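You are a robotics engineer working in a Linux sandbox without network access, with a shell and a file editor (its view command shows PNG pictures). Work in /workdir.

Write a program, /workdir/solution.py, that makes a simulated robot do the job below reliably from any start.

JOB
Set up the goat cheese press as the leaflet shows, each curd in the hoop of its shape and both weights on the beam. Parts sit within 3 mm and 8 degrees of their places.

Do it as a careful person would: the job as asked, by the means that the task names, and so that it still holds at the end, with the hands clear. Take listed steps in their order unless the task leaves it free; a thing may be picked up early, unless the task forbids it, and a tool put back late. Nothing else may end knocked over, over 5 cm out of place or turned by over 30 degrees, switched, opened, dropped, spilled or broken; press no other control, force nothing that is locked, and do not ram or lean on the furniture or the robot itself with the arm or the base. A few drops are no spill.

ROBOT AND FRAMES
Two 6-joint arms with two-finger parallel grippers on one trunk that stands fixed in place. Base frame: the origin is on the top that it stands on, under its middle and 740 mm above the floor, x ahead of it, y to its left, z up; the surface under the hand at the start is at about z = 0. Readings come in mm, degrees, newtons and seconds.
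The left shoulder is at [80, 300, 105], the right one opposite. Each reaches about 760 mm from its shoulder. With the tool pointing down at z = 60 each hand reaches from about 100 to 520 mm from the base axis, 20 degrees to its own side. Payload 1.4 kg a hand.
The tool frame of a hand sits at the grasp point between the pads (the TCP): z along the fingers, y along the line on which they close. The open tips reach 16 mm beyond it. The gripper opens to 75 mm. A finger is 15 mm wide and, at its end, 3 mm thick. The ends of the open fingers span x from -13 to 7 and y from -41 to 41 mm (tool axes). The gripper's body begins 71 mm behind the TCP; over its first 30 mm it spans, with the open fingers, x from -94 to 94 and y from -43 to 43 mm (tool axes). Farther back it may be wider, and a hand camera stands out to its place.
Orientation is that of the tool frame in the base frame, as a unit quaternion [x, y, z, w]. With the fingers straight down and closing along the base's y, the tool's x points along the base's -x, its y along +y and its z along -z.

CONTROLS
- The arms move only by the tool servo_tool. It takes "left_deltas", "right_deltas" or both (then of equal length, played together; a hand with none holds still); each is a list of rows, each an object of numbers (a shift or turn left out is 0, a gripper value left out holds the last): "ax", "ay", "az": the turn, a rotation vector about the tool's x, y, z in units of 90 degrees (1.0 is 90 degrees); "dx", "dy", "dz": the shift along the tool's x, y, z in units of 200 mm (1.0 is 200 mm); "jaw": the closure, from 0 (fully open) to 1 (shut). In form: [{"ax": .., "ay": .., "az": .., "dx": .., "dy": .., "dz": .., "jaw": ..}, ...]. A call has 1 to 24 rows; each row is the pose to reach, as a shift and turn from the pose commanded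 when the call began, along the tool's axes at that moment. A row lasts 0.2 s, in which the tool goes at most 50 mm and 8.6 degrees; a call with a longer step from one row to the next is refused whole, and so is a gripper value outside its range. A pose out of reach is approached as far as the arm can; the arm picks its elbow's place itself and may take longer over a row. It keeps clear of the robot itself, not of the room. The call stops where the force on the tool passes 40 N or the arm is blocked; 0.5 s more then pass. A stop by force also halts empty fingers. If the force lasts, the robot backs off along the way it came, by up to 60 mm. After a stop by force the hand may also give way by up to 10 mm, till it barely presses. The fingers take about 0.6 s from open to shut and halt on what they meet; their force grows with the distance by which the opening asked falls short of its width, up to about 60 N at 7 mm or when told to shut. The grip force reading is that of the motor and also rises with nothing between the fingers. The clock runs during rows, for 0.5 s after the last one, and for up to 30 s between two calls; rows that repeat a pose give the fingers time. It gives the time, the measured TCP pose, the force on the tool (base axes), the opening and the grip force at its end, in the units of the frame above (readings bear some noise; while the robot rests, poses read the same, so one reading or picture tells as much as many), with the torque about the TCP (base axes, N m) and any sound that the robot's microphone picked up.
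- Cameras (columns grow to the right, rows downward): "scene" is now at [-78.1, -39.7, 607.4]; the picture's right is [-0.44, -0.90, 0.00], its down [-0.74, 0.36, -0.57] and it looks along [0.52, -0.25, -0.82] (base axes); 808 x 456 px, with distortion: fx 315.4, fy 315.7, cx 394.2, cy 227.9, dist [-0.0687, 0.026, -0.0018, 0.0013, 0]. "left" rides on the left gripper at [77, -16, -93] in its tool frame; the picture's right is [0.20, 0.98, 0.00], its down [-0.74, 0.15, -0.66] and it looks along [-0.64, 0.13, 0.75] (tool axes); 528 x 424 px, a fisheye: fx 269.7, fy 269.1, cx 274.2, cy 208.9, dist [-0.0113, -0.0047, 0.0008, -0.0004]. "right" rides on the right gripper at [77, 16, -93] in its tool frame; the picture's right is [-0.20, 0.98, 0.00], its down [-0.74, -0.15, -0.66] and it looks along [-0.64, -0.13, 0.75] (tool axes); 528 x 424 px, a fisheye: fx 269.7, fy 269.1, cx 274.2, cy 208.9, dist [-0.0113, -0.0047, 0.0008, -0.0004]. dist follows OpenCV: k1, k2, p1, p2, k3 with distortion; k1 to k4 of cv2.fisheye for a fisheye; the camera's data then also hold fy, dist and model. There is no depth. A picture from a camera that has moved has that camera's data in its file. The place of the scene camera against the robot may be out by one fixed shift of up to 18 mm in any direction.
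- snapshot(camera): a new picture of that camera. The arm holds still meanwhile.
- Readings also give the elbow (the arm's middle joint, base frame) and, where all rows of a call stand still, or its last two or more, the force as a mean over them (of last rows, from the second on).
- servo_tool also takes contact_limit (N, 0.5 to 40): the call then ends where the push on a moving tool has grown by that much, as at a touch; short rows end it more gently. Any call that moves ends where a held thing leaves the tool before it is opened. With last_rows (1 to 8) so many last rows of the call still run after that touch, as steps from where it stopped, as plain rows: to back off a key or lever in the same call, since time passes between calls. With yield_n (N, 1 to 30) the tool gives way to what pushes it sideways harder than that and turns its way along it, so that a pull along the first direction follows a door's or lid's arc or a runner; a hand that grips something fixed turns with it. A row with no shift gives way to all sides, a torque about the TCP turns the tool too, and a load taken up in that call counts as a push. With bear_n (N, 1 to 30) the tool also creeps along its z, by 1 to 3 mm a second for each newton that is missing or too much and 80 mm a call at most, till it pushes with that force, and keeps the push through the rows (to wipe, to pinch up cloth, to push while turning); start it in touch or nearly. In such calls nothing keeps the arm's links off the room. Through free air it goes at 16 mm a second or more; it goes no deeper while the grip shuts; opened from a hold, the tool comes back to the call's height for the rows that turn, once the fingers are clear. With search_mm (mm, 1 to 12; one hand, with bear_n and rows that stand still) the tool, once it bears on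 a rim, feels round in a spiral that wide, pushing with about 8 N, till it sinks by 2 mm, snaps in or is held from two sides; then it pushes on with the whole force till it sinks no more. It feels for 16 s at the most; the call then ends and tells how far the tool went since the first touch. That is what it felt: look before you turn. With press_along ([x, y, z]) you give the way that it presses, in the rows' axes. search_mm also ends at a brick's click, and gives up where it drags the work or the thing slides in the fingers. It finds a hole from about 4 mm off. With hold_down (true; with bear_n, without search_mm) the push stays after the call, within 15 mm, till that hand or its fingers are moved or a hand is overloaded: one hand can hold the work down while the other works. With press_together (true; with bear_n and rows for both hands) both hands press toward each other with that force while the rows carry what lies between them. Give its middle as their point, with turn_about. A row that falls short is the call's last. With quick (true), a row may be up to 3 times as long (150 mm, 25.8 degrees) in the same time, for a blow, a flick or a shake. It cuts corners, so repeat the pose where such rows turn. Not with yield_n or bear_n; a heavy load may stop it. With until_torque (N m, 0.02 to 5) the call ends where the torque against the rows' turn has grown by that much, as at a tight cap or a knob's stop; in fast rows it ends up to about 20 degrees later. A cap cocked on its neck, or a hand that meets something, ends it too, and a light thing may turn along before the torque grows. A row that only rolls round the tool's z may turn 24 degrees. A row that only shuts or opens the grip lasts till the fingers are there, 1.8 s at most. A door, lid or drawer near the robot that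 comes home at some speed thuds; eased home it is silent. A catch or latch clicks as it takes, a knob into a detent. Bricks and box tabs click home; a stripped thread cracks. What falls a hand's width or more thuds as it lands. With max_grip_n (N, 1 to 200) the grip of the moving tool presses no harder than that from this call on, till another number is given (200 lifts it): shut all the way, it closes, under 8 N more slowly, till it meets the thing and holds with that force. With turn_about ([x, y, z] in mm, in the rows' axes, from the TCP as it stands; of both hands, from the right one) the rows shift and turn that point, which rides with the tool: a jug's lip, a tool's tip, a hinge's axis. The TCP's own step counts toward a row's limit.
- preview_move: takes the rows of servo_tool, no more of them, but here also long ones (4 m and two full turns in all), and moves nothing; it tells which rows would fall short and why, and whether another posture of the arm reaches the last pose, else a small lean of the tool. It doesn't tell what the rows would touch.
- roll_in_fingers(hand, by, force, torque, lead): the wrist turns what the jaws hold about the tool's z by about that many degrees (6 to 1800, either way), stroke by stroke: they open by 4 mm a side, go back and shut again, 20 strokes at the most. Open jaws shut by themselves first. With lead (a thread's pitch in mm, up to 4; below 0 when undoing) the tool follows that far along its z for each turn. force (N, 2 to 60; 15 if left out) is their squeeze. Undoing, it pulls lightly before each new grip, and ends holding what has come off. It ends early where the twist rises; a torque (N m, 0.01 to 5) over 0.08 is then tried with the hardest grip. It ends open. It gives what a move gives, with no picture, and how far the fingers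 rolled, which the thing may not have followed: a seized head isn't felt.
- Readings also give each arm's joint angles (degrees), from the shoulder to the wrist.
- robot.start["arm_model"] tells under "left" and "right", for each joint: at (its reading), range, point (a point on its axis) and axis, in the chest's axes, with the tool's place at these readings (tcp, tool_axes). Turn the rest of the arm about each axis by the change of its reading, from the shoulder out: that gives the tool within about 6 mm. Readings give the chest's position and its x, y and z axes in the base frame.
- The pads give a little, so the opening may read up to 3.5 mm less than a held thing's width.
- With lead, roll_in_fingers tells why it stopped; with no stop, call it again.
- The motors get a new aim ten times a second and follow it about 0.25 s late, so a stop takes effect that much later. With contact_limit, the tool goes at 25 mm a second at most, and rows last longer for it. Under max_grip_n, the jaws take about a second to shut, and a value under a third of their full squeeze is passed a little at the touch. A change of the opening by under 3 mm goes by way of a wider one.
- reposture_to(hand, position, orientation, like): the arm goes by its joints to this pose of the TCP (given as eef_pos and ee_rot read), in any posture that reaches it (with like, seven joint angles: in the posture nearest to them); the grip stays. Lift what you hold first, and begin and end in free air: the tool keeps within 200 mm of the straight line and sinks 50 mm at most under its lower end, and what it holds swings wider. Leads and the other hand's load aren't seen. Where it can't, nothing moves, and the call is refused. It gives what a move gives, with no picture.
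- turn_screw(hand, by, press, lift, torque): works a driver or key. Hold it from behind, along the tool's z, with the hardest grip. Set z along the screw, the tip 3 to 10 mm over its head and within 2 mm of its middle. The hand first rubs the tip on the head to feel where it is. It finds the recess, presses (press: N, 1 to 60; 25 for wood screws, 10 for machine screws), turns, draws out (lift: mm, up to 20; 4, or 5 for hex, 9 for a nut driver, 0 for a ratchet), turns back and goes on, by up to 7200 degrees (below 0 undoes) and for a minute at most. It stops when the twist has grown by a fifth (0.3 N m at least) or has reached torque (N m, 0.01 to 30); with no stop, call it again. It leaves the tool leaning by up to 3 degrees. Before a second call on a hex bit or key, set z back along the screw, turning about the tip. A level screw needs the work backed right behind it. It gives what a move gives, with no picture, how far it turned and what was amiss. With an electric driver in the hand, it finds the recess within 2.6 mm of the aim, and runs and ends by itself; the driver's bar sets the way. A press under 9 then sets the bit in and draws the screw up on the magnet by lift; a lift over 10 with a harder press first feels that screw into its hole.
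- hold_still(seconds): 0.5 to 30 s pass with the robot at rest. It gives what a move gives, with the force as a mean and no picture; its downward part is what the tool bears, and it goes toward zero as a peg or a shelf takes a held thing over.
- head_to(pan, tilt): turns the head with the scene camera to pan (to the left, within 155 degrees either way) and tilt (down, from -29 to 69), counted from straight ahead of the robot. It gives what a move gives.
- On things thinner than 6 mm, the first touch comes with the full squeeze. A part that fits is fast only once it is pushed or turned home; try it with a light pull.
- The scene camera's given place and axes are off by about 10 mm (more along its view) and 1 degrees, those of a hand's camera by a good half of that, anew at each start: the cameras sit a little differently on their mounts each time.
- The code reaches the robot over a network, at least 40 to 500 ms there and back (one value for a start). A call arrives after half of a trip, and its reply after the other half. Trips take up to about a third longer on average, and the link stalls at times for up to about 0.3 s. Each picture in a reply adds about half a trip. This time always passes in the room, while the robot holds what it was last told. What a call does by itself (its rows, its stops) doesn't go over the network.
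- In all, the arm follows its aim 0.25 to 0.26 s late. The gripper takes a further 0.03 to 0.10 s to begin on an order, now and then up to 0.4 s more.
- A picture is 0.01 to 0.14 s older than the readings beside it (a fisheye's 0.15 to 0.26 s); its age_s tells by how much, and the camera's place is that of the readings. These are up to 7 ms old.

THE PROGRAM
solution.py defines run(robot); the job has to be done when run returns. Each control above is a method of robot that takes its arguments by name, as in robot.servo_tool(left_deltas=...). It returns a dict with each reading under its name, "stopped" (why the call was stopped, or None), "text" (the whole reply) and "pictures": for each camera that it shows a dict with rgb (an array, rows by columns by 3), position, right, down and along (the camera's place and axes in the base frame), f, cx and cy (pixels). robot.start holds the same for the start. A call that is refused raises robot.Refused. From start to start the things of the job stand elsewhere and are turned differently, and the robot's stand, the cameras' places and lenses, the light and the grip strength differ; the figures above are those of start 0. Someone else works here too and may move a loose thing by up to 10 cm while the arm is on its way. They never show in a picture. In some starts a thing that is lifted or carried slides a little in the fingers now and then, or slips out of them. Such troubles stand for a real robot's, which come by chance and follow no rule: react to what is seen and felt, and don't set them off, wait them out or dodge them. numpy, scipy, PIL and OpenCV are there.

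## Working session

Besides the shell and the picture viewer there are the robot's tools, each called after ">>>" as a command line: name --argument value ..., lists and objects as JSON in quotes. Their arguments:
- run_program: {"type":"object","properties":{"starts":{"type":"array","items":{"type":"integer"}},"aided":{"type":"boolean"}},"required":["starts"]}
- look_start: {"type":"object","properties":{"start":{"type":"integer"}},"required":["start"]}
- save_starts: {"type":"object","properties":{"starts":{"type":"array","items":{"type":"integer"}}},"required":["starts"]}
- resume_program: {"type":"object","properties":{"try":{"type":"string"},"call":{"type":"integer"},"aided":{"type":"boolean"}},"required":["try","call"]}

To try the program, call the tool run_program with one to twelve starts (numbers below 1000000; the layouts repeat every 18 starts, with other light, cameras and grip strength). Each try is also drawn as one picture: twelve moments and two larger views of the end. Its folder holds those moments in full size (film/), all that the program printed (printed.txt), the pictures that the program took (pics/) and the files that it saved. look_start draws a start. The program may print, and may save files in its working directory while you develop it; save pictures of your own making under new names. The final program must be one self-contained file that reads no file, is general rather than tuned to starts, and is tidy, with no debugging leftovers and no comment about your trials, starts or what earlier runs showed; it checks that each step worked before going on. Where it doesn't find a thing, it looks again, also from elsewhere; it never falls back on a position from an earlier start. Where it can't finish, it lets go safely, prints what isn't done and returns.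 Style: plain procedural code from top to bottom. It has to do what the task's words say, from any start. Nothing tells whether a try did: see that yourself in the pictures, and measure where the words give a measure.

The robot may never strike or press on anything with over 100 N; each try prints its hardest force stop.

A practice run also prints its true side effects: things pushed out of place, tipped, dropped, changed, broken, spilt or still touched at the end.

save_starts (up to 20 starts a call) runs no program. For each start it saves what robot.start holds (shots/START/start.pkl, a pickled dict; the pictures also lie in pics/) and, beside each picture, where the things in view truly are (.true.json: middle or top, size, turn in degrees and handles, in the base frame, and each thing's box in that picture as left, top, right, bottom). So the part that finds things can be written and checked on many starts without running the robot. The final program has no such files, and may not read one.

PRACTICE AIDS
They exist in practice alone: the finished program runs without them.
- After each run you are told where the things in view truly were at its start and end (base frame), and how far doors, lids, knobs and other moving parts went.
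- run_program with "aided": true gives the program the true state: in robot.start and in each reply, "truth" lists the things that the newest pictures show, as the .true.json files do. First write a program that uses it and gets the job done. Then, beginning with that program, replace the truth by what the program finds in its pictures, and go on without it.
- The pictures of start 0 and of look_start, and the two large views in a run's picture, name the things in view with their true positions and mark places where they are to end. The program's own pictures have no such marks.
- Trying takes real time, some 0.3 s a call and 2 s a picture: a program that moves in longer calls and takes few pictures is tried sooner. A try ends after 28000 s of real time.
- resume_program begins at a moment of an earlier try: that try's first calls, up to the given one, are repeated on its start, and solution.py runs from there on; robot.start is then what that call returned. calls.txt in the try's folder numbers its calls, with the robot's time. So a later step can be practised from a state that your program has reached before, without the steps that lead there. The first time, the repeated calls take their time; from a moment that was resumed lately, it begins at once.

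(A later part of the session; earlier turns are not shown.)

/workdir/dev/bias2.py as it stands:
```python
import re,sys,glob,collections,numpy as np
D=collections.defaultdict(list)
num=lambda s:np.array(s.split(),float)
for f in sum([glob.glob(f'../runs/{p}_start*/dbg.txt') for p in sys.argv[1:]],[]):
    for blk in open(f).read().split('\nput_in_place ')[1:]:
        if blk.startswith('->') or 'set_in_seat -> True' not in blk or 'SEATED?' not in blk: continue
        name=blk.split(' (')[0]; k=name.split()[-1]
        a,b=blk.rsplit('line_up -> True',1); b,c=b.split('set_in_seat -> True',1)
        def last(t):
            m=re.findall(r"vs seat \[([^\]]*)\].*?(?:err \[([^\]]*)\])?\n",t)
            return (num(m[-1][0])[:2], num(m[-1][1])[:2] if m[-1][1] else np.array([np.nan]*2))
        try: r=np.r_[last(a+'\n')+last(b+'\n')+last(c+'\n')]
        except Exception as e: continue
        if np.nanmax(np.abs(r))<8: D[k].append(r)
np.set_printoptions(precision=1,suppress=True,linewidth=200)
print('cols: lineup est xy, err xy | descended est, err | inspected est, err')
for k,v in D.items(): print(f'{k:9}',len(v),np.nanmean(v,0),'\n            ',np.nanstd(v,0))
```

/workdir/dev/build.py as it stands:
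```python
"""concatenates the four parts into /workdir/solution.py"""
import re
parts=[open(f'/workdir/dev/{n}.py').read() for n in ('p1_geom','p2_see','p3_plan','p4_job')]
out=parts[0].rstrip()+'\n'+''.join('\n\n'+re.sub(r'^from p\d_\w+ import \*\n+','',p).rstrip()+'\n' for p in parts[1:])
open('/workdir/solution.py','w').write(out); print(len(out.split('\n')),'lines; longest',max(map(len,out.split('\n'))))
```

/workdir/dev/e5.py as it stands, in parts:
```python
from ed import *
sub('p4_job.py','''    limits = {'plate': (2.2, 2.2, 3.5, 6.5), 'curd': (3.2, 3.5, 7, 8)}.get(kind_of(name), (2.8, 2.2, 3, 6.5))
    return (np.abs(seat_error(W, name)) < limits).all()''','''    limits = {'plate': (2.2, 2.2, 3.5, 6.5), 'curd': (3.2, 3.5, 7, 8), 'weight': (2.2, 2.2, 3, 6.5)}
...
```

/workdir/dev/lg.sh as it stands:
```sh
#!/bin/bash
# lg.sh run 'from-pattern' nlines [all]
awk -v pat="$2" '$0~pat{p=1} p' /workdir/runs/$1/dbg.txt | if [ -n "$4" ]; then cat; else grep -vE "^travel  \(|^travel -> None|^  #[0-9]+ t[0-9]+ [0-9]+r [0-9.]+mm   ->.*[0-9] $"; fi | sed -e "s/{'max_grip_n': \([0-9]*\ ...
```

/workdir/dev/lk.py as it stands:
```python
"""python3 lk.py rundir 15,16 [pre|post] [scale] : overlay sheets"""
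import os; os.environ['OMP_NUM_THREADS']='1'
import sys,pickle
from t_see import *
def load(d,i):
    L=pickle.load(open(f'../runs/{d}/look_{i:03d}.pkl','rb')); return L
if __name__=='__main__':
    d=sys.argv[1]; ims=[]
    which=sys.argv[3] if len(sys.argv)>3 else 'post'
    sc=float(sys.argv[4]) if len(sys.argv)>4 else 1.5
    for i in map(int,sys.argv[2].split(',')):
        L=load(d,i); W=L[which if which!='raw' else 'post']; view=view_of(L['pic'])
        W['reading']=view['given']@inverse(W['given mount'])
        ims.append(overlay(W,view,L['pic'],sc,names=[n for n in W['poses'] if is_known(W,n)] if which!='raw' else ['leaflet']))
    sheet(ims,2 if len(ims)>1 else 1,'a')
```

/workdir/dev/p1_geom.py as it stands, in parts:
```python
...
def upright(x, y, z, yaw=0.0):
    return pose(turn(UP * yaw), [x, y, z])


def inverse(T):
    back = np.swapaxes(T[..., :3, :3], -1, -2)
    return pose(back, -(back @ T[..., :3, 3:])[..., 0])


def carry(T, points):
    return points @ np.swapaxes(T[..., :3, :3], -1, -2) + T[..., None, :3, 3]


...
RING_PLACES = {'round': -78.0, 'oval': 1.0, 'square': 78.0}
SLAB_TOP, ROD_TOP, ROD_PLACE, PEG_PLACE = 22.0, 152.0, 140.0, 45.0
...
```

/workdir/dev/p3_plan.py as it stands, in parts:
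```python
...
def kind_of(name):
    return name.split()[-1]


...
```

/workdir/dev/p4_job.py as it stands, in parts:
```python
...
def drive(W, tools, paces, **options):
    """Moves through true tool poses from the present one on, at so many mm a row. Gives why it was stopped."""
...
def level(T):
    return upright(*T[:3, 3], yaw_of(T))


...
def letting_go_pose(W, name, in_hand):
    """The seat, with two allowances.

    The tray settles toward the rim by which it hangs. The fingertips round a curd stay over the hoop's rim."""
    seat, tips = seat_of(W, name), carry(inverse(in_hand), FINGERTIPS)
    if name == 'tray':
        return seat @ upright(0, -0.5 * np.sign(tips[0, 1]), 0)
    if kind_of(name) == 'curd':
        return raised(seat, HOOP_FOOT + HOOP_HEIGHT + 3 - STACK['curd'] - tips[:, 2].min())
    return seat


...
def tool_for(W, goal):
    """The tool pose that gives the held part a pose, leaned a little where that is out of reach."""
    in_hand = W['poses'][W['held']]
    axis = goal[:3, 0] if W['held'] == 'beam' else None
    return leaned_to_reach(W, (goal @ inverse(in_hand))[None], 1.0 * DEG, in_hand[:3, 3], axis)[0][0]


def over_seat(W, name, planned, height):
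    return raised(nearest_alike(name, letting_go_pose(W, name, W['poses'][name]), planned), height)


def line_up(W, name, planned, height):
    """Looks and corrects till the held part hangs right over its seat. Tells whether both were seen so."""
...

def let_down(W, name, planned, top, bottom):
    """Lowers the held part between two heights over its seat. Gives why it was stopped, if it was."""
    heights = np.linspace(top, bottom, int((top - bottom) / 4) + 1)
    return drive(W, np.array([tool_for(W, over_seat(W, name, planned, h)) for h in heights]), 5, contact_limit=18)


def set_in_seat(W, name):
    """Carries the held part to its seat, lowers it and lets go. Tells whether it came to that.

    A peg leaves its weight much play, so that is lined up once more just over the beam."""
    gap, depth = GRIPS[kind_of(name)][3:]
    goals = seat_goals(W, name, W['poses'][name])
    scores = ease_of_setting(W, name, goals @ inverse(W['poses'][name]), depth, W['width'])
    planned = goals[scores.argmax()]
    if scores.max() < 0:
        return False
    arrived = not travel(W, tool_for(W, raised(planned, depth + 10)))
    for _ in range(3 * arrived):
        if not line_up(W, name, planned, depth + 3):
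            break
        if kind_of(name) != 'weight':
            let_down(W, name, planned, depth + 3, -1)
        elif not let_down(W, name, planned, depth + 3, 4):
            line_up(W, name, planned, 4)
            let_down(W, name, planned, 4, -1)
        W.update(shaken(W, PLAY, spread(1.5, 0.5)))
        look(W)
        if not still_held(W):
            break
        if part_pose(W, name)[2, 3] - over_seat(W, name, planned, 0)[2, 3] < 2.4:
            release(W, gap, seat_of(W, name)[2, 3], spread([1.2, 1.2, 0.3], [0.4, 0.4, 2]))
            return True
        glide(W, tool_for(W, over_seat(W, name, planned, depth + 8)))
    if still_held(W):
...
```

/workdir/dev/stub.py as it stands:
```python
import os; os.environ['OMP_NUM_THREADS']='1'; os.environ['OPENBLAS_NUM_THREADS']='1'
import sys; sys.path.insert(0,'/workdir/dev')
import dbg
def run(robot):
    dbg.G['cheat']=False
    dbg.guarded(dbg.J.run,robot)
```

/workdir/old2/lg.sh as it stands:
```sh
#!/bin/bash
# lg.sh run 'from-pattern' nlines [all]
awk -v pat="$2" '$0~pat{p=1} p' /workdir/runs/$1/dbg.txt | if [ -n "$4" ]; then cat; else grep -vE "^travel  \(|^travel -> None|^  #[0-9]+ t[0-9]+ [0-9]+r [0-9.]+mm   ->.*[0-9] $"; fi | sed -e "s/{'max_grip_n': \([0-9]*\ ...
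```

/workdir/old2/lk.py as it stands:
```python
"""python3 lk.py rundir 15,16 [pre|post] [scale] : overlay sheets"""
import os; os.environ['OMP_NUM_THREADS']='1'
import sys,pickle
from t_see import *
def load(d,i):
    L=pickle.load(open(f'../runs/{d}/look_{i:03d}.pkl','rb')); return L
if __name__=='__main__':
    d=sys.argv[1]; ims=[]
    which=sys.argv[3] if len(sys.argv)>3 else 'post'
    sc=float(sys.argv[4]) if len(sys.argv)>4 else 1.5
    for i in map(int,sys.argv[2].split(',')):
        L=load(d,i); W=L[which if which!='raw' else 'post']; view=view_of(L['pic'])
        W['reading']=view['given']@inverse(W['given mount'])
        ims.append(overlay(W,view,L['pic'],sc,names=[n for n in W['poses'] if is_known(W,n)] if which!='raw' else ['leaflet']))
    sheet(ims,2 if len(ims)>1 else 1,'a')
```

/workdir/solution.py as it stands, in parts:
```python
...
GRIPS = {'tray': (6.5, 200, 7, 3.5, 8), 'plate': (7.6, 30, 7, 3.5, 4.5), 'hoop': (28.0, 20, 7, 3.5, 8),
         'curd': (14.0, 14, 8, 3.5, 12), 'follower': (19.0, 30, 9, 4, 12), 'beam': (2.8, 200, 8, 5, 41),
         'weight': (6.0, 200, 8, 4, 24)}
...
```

```bash
cd /workdir/dev; export OMP_NUM_THREADS=1; cat > nominal.py <<'E'
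import sys,glob,pickle,collections,re,numpy as np
import p4_job as J
from p4_job import *
D=collections.defaultdict(list)
for d in sum([sorted(glob.glob(f'../runs/{p}_start*')) for p in sys.argv[1:]],[]):
    fs=sorted(glob.glob(d+'/state_*.pkl'),key=lambda s:int(re.findall(r'(\d+)\.pkl',s)[0]))
    Ws=[pickle.load(open(f,'rb')) for f in fs]+[pickle.load(open(f,'rb'))['post'] for f in sorted(glob.glob(d+'/look_*.pkl'))[-1:]]
    had=set()
    for W in Ws:
        if not W['seated']-had: continue
        B=J.level(W['poses']['base']); tray=B@upright(0,0,SLAB_TOP,0 if B[1,0]<0 else np.pi)
        for n in W['seated']-had:
            c=carry(inverse(tray),W['poses'][n][None,:3,3])[0]; k=kind_of(n)
            u=RING_PLACES[n.split()[0]] if k in J.STACK else np.sign(c[0])*45 if k=='weight' else 0
            D[k].append((c[0]-u,c[1],d[8:],n))
        had=set(W['seated'])
for k,v in D.items():
    a=np.array([x[:2] for x in v]); r=np.hypot(*a.T)
    print(f'{k:9}',len(v),'mean',a.mean(0).round(2),'sd',a.std(0).round(2),'pct50/90/max',np.percentile(r,[50,90,100]).round(1),[(x[2][4:],x[3],round(float(q),1)) for x,q in zip(v,r) if q>2.3])
E
python3 nominal.py 017 018; python3 nominal.py 021
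```

```text
tray      24 mean [ 0.09 -0.51] sd [0.47 0.5 ] pct50/90/max [0.8 1.2 1.4] []
plate     72 mean [-0.04 -0.72] sd [0.57 0.62] pct50/90/max [1.  1.7 2.2] []
hoop      72 mean [ 0.01 -0.7 ] sd [0.65 0.57] pct50/90/max [1.  1.6 2.4] [('start49', 'square hoop', 2.4)]
curd      72 mean [-0.05 -0.6 ] sd [0.67 0.73] pct50/90/max [0.8 1.8 2.9] [('start49', 'square curd', 2.3), ('start60', 'square curd', 2.9), ('start62', 'square curd', 2.5)]
follower  72 mean [ 0.05 -0.4 ] sd [0.5  0.64] pct50/90/max [0.7 1.4 2.1] []
beam      24 mean [-0.32  0.19] sd [0.5 0.6] pct50/90/max [0.7 1.3 1.7] []
weight    48 mean [-0.16  0.45] sd [0.75 0.92] pct50/90/max [1.  2.  2.5] [('start50', 'second weight', 2.5)]
tray      12 mean [ 0.23 -0.38] sd [0.43 0.54] pct50/90/max [0.7 1.2 1.4] []
plate     36 mean [ 0.07 -0.95] sd [0.7  0.73] pct50/90/max [1.2 2.1 2.4] [('start99', 'round plate', 2.4)]
hoop      36 mean [-0.24 -0.91] sd [0.69 0.72] pct50/90/max [1.4 2.  2.4] [('start90', 'oval hoop', 2.4)]
curd      36 mean [-0.17 -0.81] sd [0.74 0.79] pct50/90/max [1.1 2.1 3. ] [('start90', 'square curd', 2.8), ('start90', 'oval curd', 3.0)]
follower  36 mean [-0.12 -0.64] sd [0.49 0.78] pct50/90/max [0.8 1.7 2.3] [('start89', 'oval follower', 2.3)]
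beam      12 mean [0.05 0.01] sd [0.39 0.56] pct50/90/max [0.7 0.9 1. ] []
weight    22 mean [-0.13 -0.26] sd [0.4  0.58] pct50/90/max [0.6 1.1 1.3] []
```

```bash
cd /workdir/dev; export OMP_NUM_THREADS=1; sed -e "s/k=name.split()\[-1\]/k=name/" bias2.py > bias3.py; python3 bias3.py 017 018 021 | grep -v '^   '; python3 meas20.py | tail -1; python3 meas19.py | tail -1
```

```text
cols: lineup est xy, err xy | descended est, err | inspected est, err
tray      37 [ 0.1 -0.   0.5  0.1  0.  -0.1  0.5  0.  -0.5 -0.1  0.   0. ] 
square plate 35 [-0.1 -0.1  0.3 -0.5 -0.3 -0.4  0.2 -0.5 -0.3  0.   0.1 -0. ] 
round plate 35 [ 0.  -0.   0.  -0.3 -0.1 -0.3 -0.1 -0.4 -0.5 -0.1 -0.4 -0.1] 
oval plate 37 [-0.   0.1  0.2 -0.  -0.3 -0.2  0.2 -0.2 -0.4 -0.   0.   0. ] 
square hoop 36 [ 0.1  0.1  0.2 -0.4 -0.4 -0.1  0.2 -0.4 -0.4  0.5  0.1  0.3] 
round hoop 35 [-0.1  0.1 -0.3  0.3 -0.3 -0.  -0.5  0.4 -0.2 -0.3 -0.2 -0.1] 
oval hoop 37 [-0.1  0.1  0.   0.2 -0.3  0.1 -0.   0.1 -0.3  0.1 -0.   0.1] 
square curd 36 [ 0.   0.   0.1  0.4 -0.5  0.2  0.1  0.3 -0.4  0.2 -0.   0.2] 
round curd 35 [ 0.   0.1 -0.2 -0.1 -0.3 -0.2 -0.3  0.1 -0.1 -0.  -0.3  0.1] 
oval curd 36 [ 0.2  0.2  0.1  0.2 -0.4  0.   0.1  0.2 -0.2 -0.1 -0.   0.2] 
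square follower 37 [ 0.1 -0.   0.   0.3  0.7 -0.2  0.   0.3  0.2 -0.1  0.1  0.1] 
round follower 35 [-0.  -0.  -0.6  0.3  0.1 -0.1 -0.5  0.2 -0.1 -0.1 -0.1  0.2] 
oval follower 37 [ 0.1  0.1 -0.1  0.3 -0.3  0.1 -0.   0.2 -0.3  0.1  0.2  0.1] 
beam      37 [-0.1 -0.   0.2  0.2  0.1  0.   0.3  0.2  0.1  0.2  0.3  0.4] 
second weight 30 [ 0.1 -0.   0.5  0.4  0.8 -0.1  0.3  0.4  0.4 -0.1  0.3  0.4] 
first weight 17 [ 0.1  0.   0.4  0.5  0.5  0.2  0.2  0.5 -0.   0.2  0.1  0.3] 
{'tray': (0.3, 0.1), 'rp': (0.2, -0.2), 'rh': (0.5, -0.3), 'rf': (0.5, -0.2), 'op': (0.3, -0.2), 'oh': (0.1, -0.3), 'of': (0.1, -0.5), 'sp': (0.1, 0.5), 'sh': (0.1, 0.5), 'sf': (0.1, 0.9), 'beam': (0.1, 0.6), 'w1': (-0.2, 0.8), 'w2': (0.1, 0.1)}
{'tray': (0.2, -0.3), 'rp': (0.2, -0.7), 'rh': (0.2, -0.5), 'rf': (0.2, -0.4), 'op': (0.2, -0.7), 'oh': (0.1, -0.9), 'of': (0.0, -0.5), 'sp': (-0.1, -0.4), 'sh': (0.0, -0.2), 'sf': (0.2, 0.3), 'beam': (-0.2, 0.2), 'w1': (-0.2, 0.2), 'w2': (-0.2, 0.1)}
```

```bash
cd /workdir/dev; bash lg.sh 021_start90 'put_in_place first weight' 60 all; ls ../runs/021_start90 | head -20; ls ../runs/021_start90/film | head -20; cat t_carry.py
```

```text
put_in_place first weight (call 475, real 1435s)
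pick_up first weight (call 475, real 1435s)
  #476 t822 2r 0.0mm 0.057 g200 -> [320.8 -300.6 219.2] F [0.3 0.9 0.0] op 70.4 0.1 
travel  (call 476, real 1437s)
  #477 t827 20r 399.3mm   -> [448.1 44.3 60.0] F [0.3 -0.1 0.6] op 70.4 0.1 
travel -> None
 L124 fw94/4   tool [477.3 23.0 60.5]
close_on first weight (call 478, real 1444s)
  #479 t828 2r 3.4mm   -> [444.7 43.2 57.5] F [2.9 2.4 0.5] op 70.4 0.1 
  #480 t830 5r 35.1mm  cl -> [454.7 55.3 28.9] F [-3.1 -3.2 0.6] op 70.4 0.1 
 L125 fw93/4   tool [485.1 32.9 29.3]
  #482 t831 2r 6.0mm   -> [455.2 57.5 23.6] F [1.9 1.3 0.3] op 70.4 0.0 
  #483 t832 2r 0.0mm 1.0 g200 -> [455.7 58.0 23.9] F [1.4 1.0 1.7] op 54.3 59.6 
close_on -> True
  #484 t834 3r 15.4mm   -> [447.7 49.2 29.9] F [4.8 3.8 -4.5] op 54.3 60.6 
 L126 fw88/2   tool [476.6 27.2 27.8]
    fw vs seat [165.8 283.9 -123.0] [1.0 0.0] inhand [6.7 0.0 23.1]  | truth z [3.0, 36.0] tilt 2 err [36.3 -17.1 -0.6 5.5]
pick_up -> True
set_in_seat first weight (call 485, real 1456s)
travel  (call 485, real 1456s)
  #486 t843 21r 178.0mm   -> [422.5 -91.4 137.7] F [1.0 0.2 -0.6] op 0.0 46.3 STOP stopped in row 21 (right hand): the held thing left the tool; the commanded pose is now the 
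travel -> stopped in row 21 (right hand): the held thing left the tool; the commanded pose is now the measured one
set_in_seat -> False
lose  (call 486, real 1474s)
  #487 t844 2r 0.0mm 0.142 g200 -> [422.6 -90.7 138.1] F [-0.3 -0.5 -0.7] op 64.3 0.1  heard: thud, thud, thud
lose -> None
  #488 t846 6r 46.4mm   -> [408.6 -101.8 178.3] F [0.6 0.1 -1.1] op 64.3 0.0 
 L127 lea80/7 sw94/4  MISSING {'first weight'} tool [422.0 -117.6 180.4]
put_in_place -> slipped out of the fingers
put_in_place first weight (call 489, real 1480s)
travel  (call 489, real 1480s)
  #490 t849 8r 66.5mm   -> [353.0 -74.5 205.9] F [-1.7 -1.4 -2.4] op 64.3 0.1 
travel -> None
 L128 sw93/1 lea68/4 bas85/1 bea92/1 tra78/0  MISSING {'first weight'} tool [368.7 -84.2 207.0]
travel  (call 491, real 1486s)
  #492 t852 9r 96.7mm   -> [263.2 -107.1 204.0] F [2.2 1.5 1.3] op 64.3 0.0 
travel -> None
 L129 bas85/1 rh86/1 bea100/0 sw91/1 tra88/1 lea68/5 oh85/1 rf93/0  MISSING {'first weight'} tool [276.3 -105.2 205.1]
travel  (call 493, real 1492s)
  #494 t856 14r 131.5mm   -> [248.3 -239.8 191.4] F [1.5 1.7 2.3] op 64.3 0.0 
travel -> None
 L130 bea99/1 tra70/1 sw88/1 lea95/4 bas90/3 rh79/1 oh81/1 rf!49/10  MISSING {'first weight'} tool [247.4 -233.9 195.0]
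travel  (call 495, real 1498s)
  #496 t862 22r 126.1mm   -> [364.4 -282.9 203.3] F [0.1 0.3 -0.7] op 64.3 0.0 
travel -> None
 L131 bea96/2 sw92/1 lea75/11 boa100/0 sh85/1 bas83/1  MISSING {'first weight'} tool [358.4 -295.7 205.8]
travel  (call 497, real 1506s)
  #498 t865 7r 119.6mm   -> [247.7 -299.8 186.7] F [0.7 0.1 1.7] op 64.3 0.0 
travel -> None
 L132 bas89/1 tra78/0 bea94/1 oh69/0 rh85/1 sh75/3 boa100/1 sw94/0 lea!58/6 of90/1 rf!58/0 sf86/1  MISSING {'first weight'} tool [240.6 -301.3 189.2]
travel  (call 499, real 1512s)
  #500 t869 12r 196.2mm   -> [150.2 -132.4 195.3] F [-0.1 1.0 0.6] op 64.3 0.1 
travel -> None
 L133 bas!67/1 tra84/2 oh94/2 rh85/2 bea94/1 of84/17 rf69/6 lea!49/12 sw90/1  MISSING {'first weight'} tool [159.9 -117.7 195.7]
travel  (call 501, real 1519s)
  #502 t873 13r 100.8mm   -> [142.3 -30.9 206.5] F [0.4 -1.5 -2.2] op 64.3 0.1 
travel -> None
 L134 bas73/0 tra82/1 oh98/0 rh93/2 bea97/0 sh97/1 of76/14 rf77/6 sw91/0 lea76/6  MISSING {'first weight'} tool [161.0 -16.2 206.1]
travel  (call 503, real 1525s)
  #504 t879 22r 477.7mm   -> [437.1 -406.0 200.9] F [1.4 0.2 1.0] op 64.3 0.1 
calls.txt
dbg.txt
film
film.png
look_001.pkl
look_002.pkl
look_003.pkl
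look_004.pkl
look_005.pkl
look_006.pkl
look_007.pkl
look_008.pkl
look_009.pkl
look_010.pkl
look_011.pkl
look_012.pkl
look_013.pkl
look_014.pkl
look_015.pkl
look_016.pkl
00_0s.png
01_52s.png
02_99s.png
03_143s.png
04_205s.png
05_288s.png
06_363s.png
07_510s.png
08_709s.png
09_879s.png
10_1035s.png
11_1159s.png
"""python3 t_carry.py runs... : plots foot height along carrying ways"""
from lk import *
import p4_job as J,time,re
from p4_job import *
im=np.full((900,1300,3),255,'uint8'); tot=[]
for k,d in enumerate(sys.argv[1:]):
    txt=open(f'../runs/{d}/dbg.txt').read(); ls=[int(x) for x in re.findall(r" L(\d+) [^\n]*\n[^\n]*\npick_up -> True",txt)]
    for i in ls:
        W=load(d,i)['post']; n=W['held']; depth=GRIPS[kind_of(n)][4]
        goals=J.seat_goals(W,n,W['poses'][n]); sc=ease_of_setting(W,n,goals@inverse(W['poses'][n]),depth,W['width'])
        if sc.max()<0: continue
        t=time.time(); tools=plan_way(W,J.tool_for(W,raised(goals[sc.argmax()],depth+10)),W['opening']); t=time.time()-t
        if tools is None: print(d,n,'NO WAY'); continue
        gaps=clearance(W,tools,W['opening'],load=load_points(W))
        P=(tools@W['poses'][n])[:,:3,3]; ds=np.linalg.norm(np.diff(P,axis=0),axis=1); s=np.r_[0,np.cumsum(ds)]; j=J.STEPS.index(n)
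        o=np.array([20+j%4*320,200+j//4*220]); cv2.polylines(im,[np.int32(o+np.c_[s*.4,-P[:,2]])],False,[(200,0,0),(0,150,0),(0,0,200),(0,0,0),(200,0,200),(0,150,150)][k%6],1,cv2.LINE_AA)
        cv2.putText(im,n,tuple(o+[0,15]),0,.5,(0,0,0)); cv2.line(im,tuple(o),tuple(o+[300,0]),(150,150,150)); tot.append((s[-1],(ds*(P[1:,2]>45)).sum(),t,gaps[3:-3].min()))
tot=np.array(tot); print('length, length above 45, time, gap',tot.mean(0).round(1),tot.max(0).round(1),tot.min(0).round(1)); cv2.imwrite('/workdir/v/a.png',im)
```

```bash
cd /workdir/dev; export OMP_NUM_THREADS=1; python3 t_carry.py 021_start90 021_start91 021_start92 018_start53 018_start55 018_start57
```

```text
Traceback (most recent call last):
  File "/workdir/dev/t_carry.py", line 17, in <module>
    cv2.putText(im,n,tuple(o+[0,15]),0,.5,(0,0,0)); cv2.line(im,tuple(o),tuple(o+[300,0]),(150,150,150)); tot.append((s[-1],(ds*(P[1:,2]>45)).sum(),t,gaps[3:-3].min()))
                                                                                                                                                      ~~~~~~~~~~~~~~^^
ValueError: zero-size array to reduction operation minimum which has no identity
```

View /workdir/v/a.png

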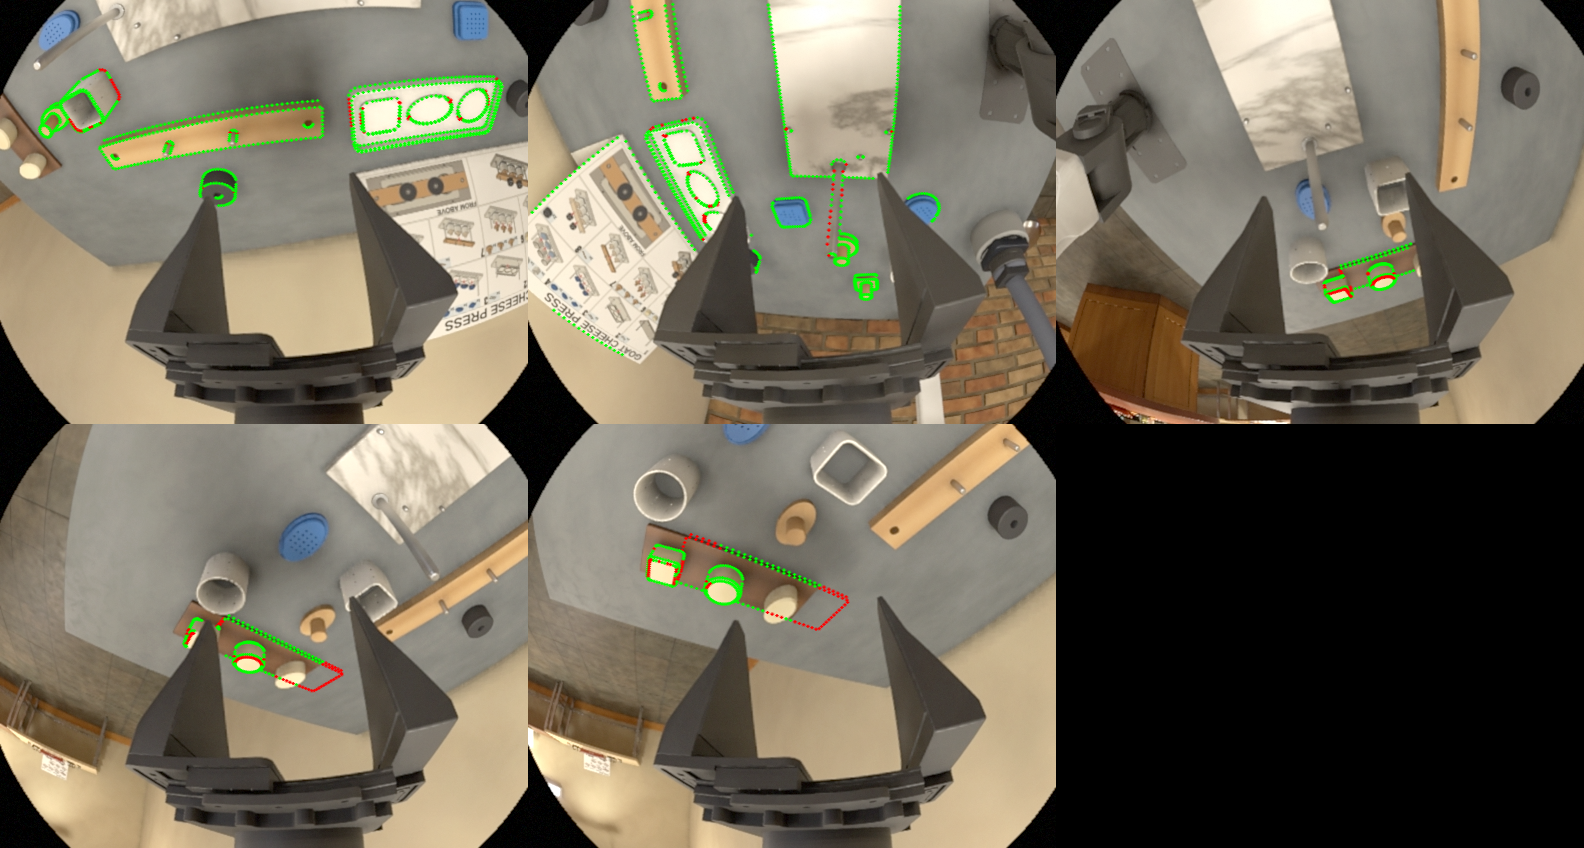

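View /workdir/runs/021_start90/film/09_879s.png

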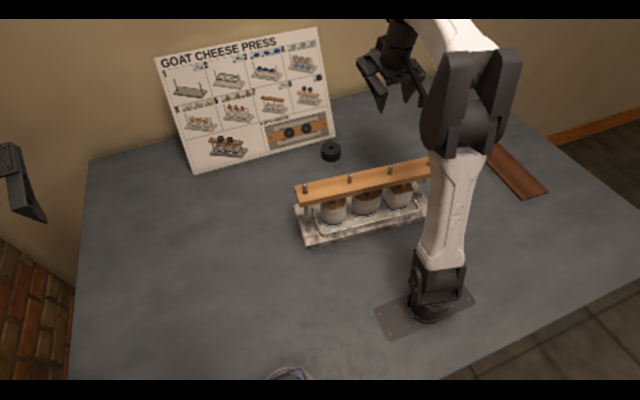

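```bash
cd /workdir/dev; export OMP_NUM_THREADS=1; sed -i 's/gaps\[3:-3\].min()/gaps[3:-3].min(initial=99)/' t_carry.py; python3 t_carry.py 021_start90 018_start52 018_start53 018_start55 018_start57 018_start59
```

```text
length, length above 45, time, gap [465.7 264.9   4.8  19. ] [763.3 542.6  24.7  99. ] [ 3.9  0.   0.1 12.3]
```

View /workdir/v/a.png

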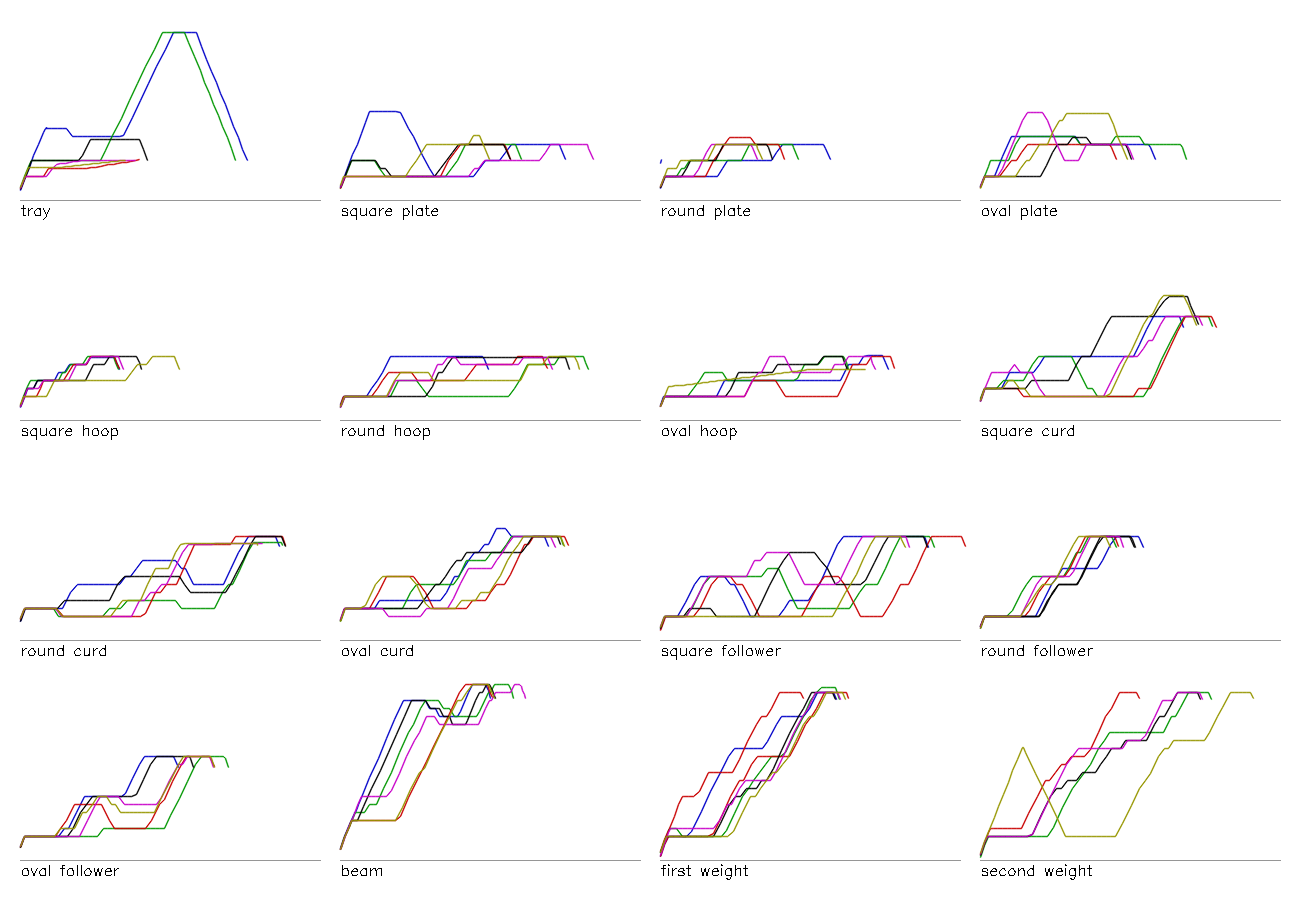

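```bash
cd /workdir/dev; export OMP_NUM_THREADS=1; cat ed.py; python3 - <<'E'
s=open('p4_job.py').read()
old=s[s.index("def let_down("):s.index("    gap, depth = GRIPS[kind_of(name)][3:]")]
new='''def let_down(W, name, planned, top, bottom):
    """Lowers the held part between two heights over its seat. Gives why it was stopped, if it was."""
    heights = np.linspace(top, bottom, max(int((top - bottom) / 4), 1) + 1)
    return drive(W, np.array([tool_for(W, over_seat(W, name, planned, h)) for h in heights]), 5, contact_limit=18)


def set_in_seat(W, name):
    """Carries the held part to its seat, lowers it and lets go. Tells whether it came to that.

    A part whose seat leaves it much play is lined up once more just before it gets there."""
'''
s=s.replace(old,new)
old="""        if kind_of(name) != 'weight':
            let_down(W, name, planned, depth + 3, -1)
        elif not let_down(W, name, planned, depth + 3, 4):
            line_up(W, name, planned, 4)
            let_down(W, name, planned, 4, -1)
"""
new="""        if kind_of(name) in ('curd', 'follower', 'beam'):
            let_down(W, name, planned, depth + 3, -1)
        elif not let_down(W, name, planned, depth + 3, 3.5):
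            line_up(W, name, planned, 3.5)
            let_down(W, name, planned, 3.5, -1)
"""
assert old in s; s=s.replace(old,new)
old="return seat @ upright(0, -0.5 * np.sign(tips[0, 1]), 0)"; assert old in s
s=s.replace(old,"return seat @ upright(0, -0.7 * np.sign(tips[0, 1]), 0)")
open('p4_job.py','w').write(s)
E
python3 build.py; cp ../solution.py ../old3/solution_022.py; cp stub.py ../solution.py
```

```text
def sub(f,a,b,n=1):
    s=open(f).read(); assert s.count(a)>=1,(f,a); assert n==0 or s.count(a)==n,(f,a,s.count(a)); open(f,'w').write(s.replace(a,b))
def between(f,a,b,new):
    s=open(f).read(); i=s.index(a); j=s.index(b,i+1) if b else len(s); open(f,'w').write(s[:i]+new+s[j:])
1848 lines; longest 120
```

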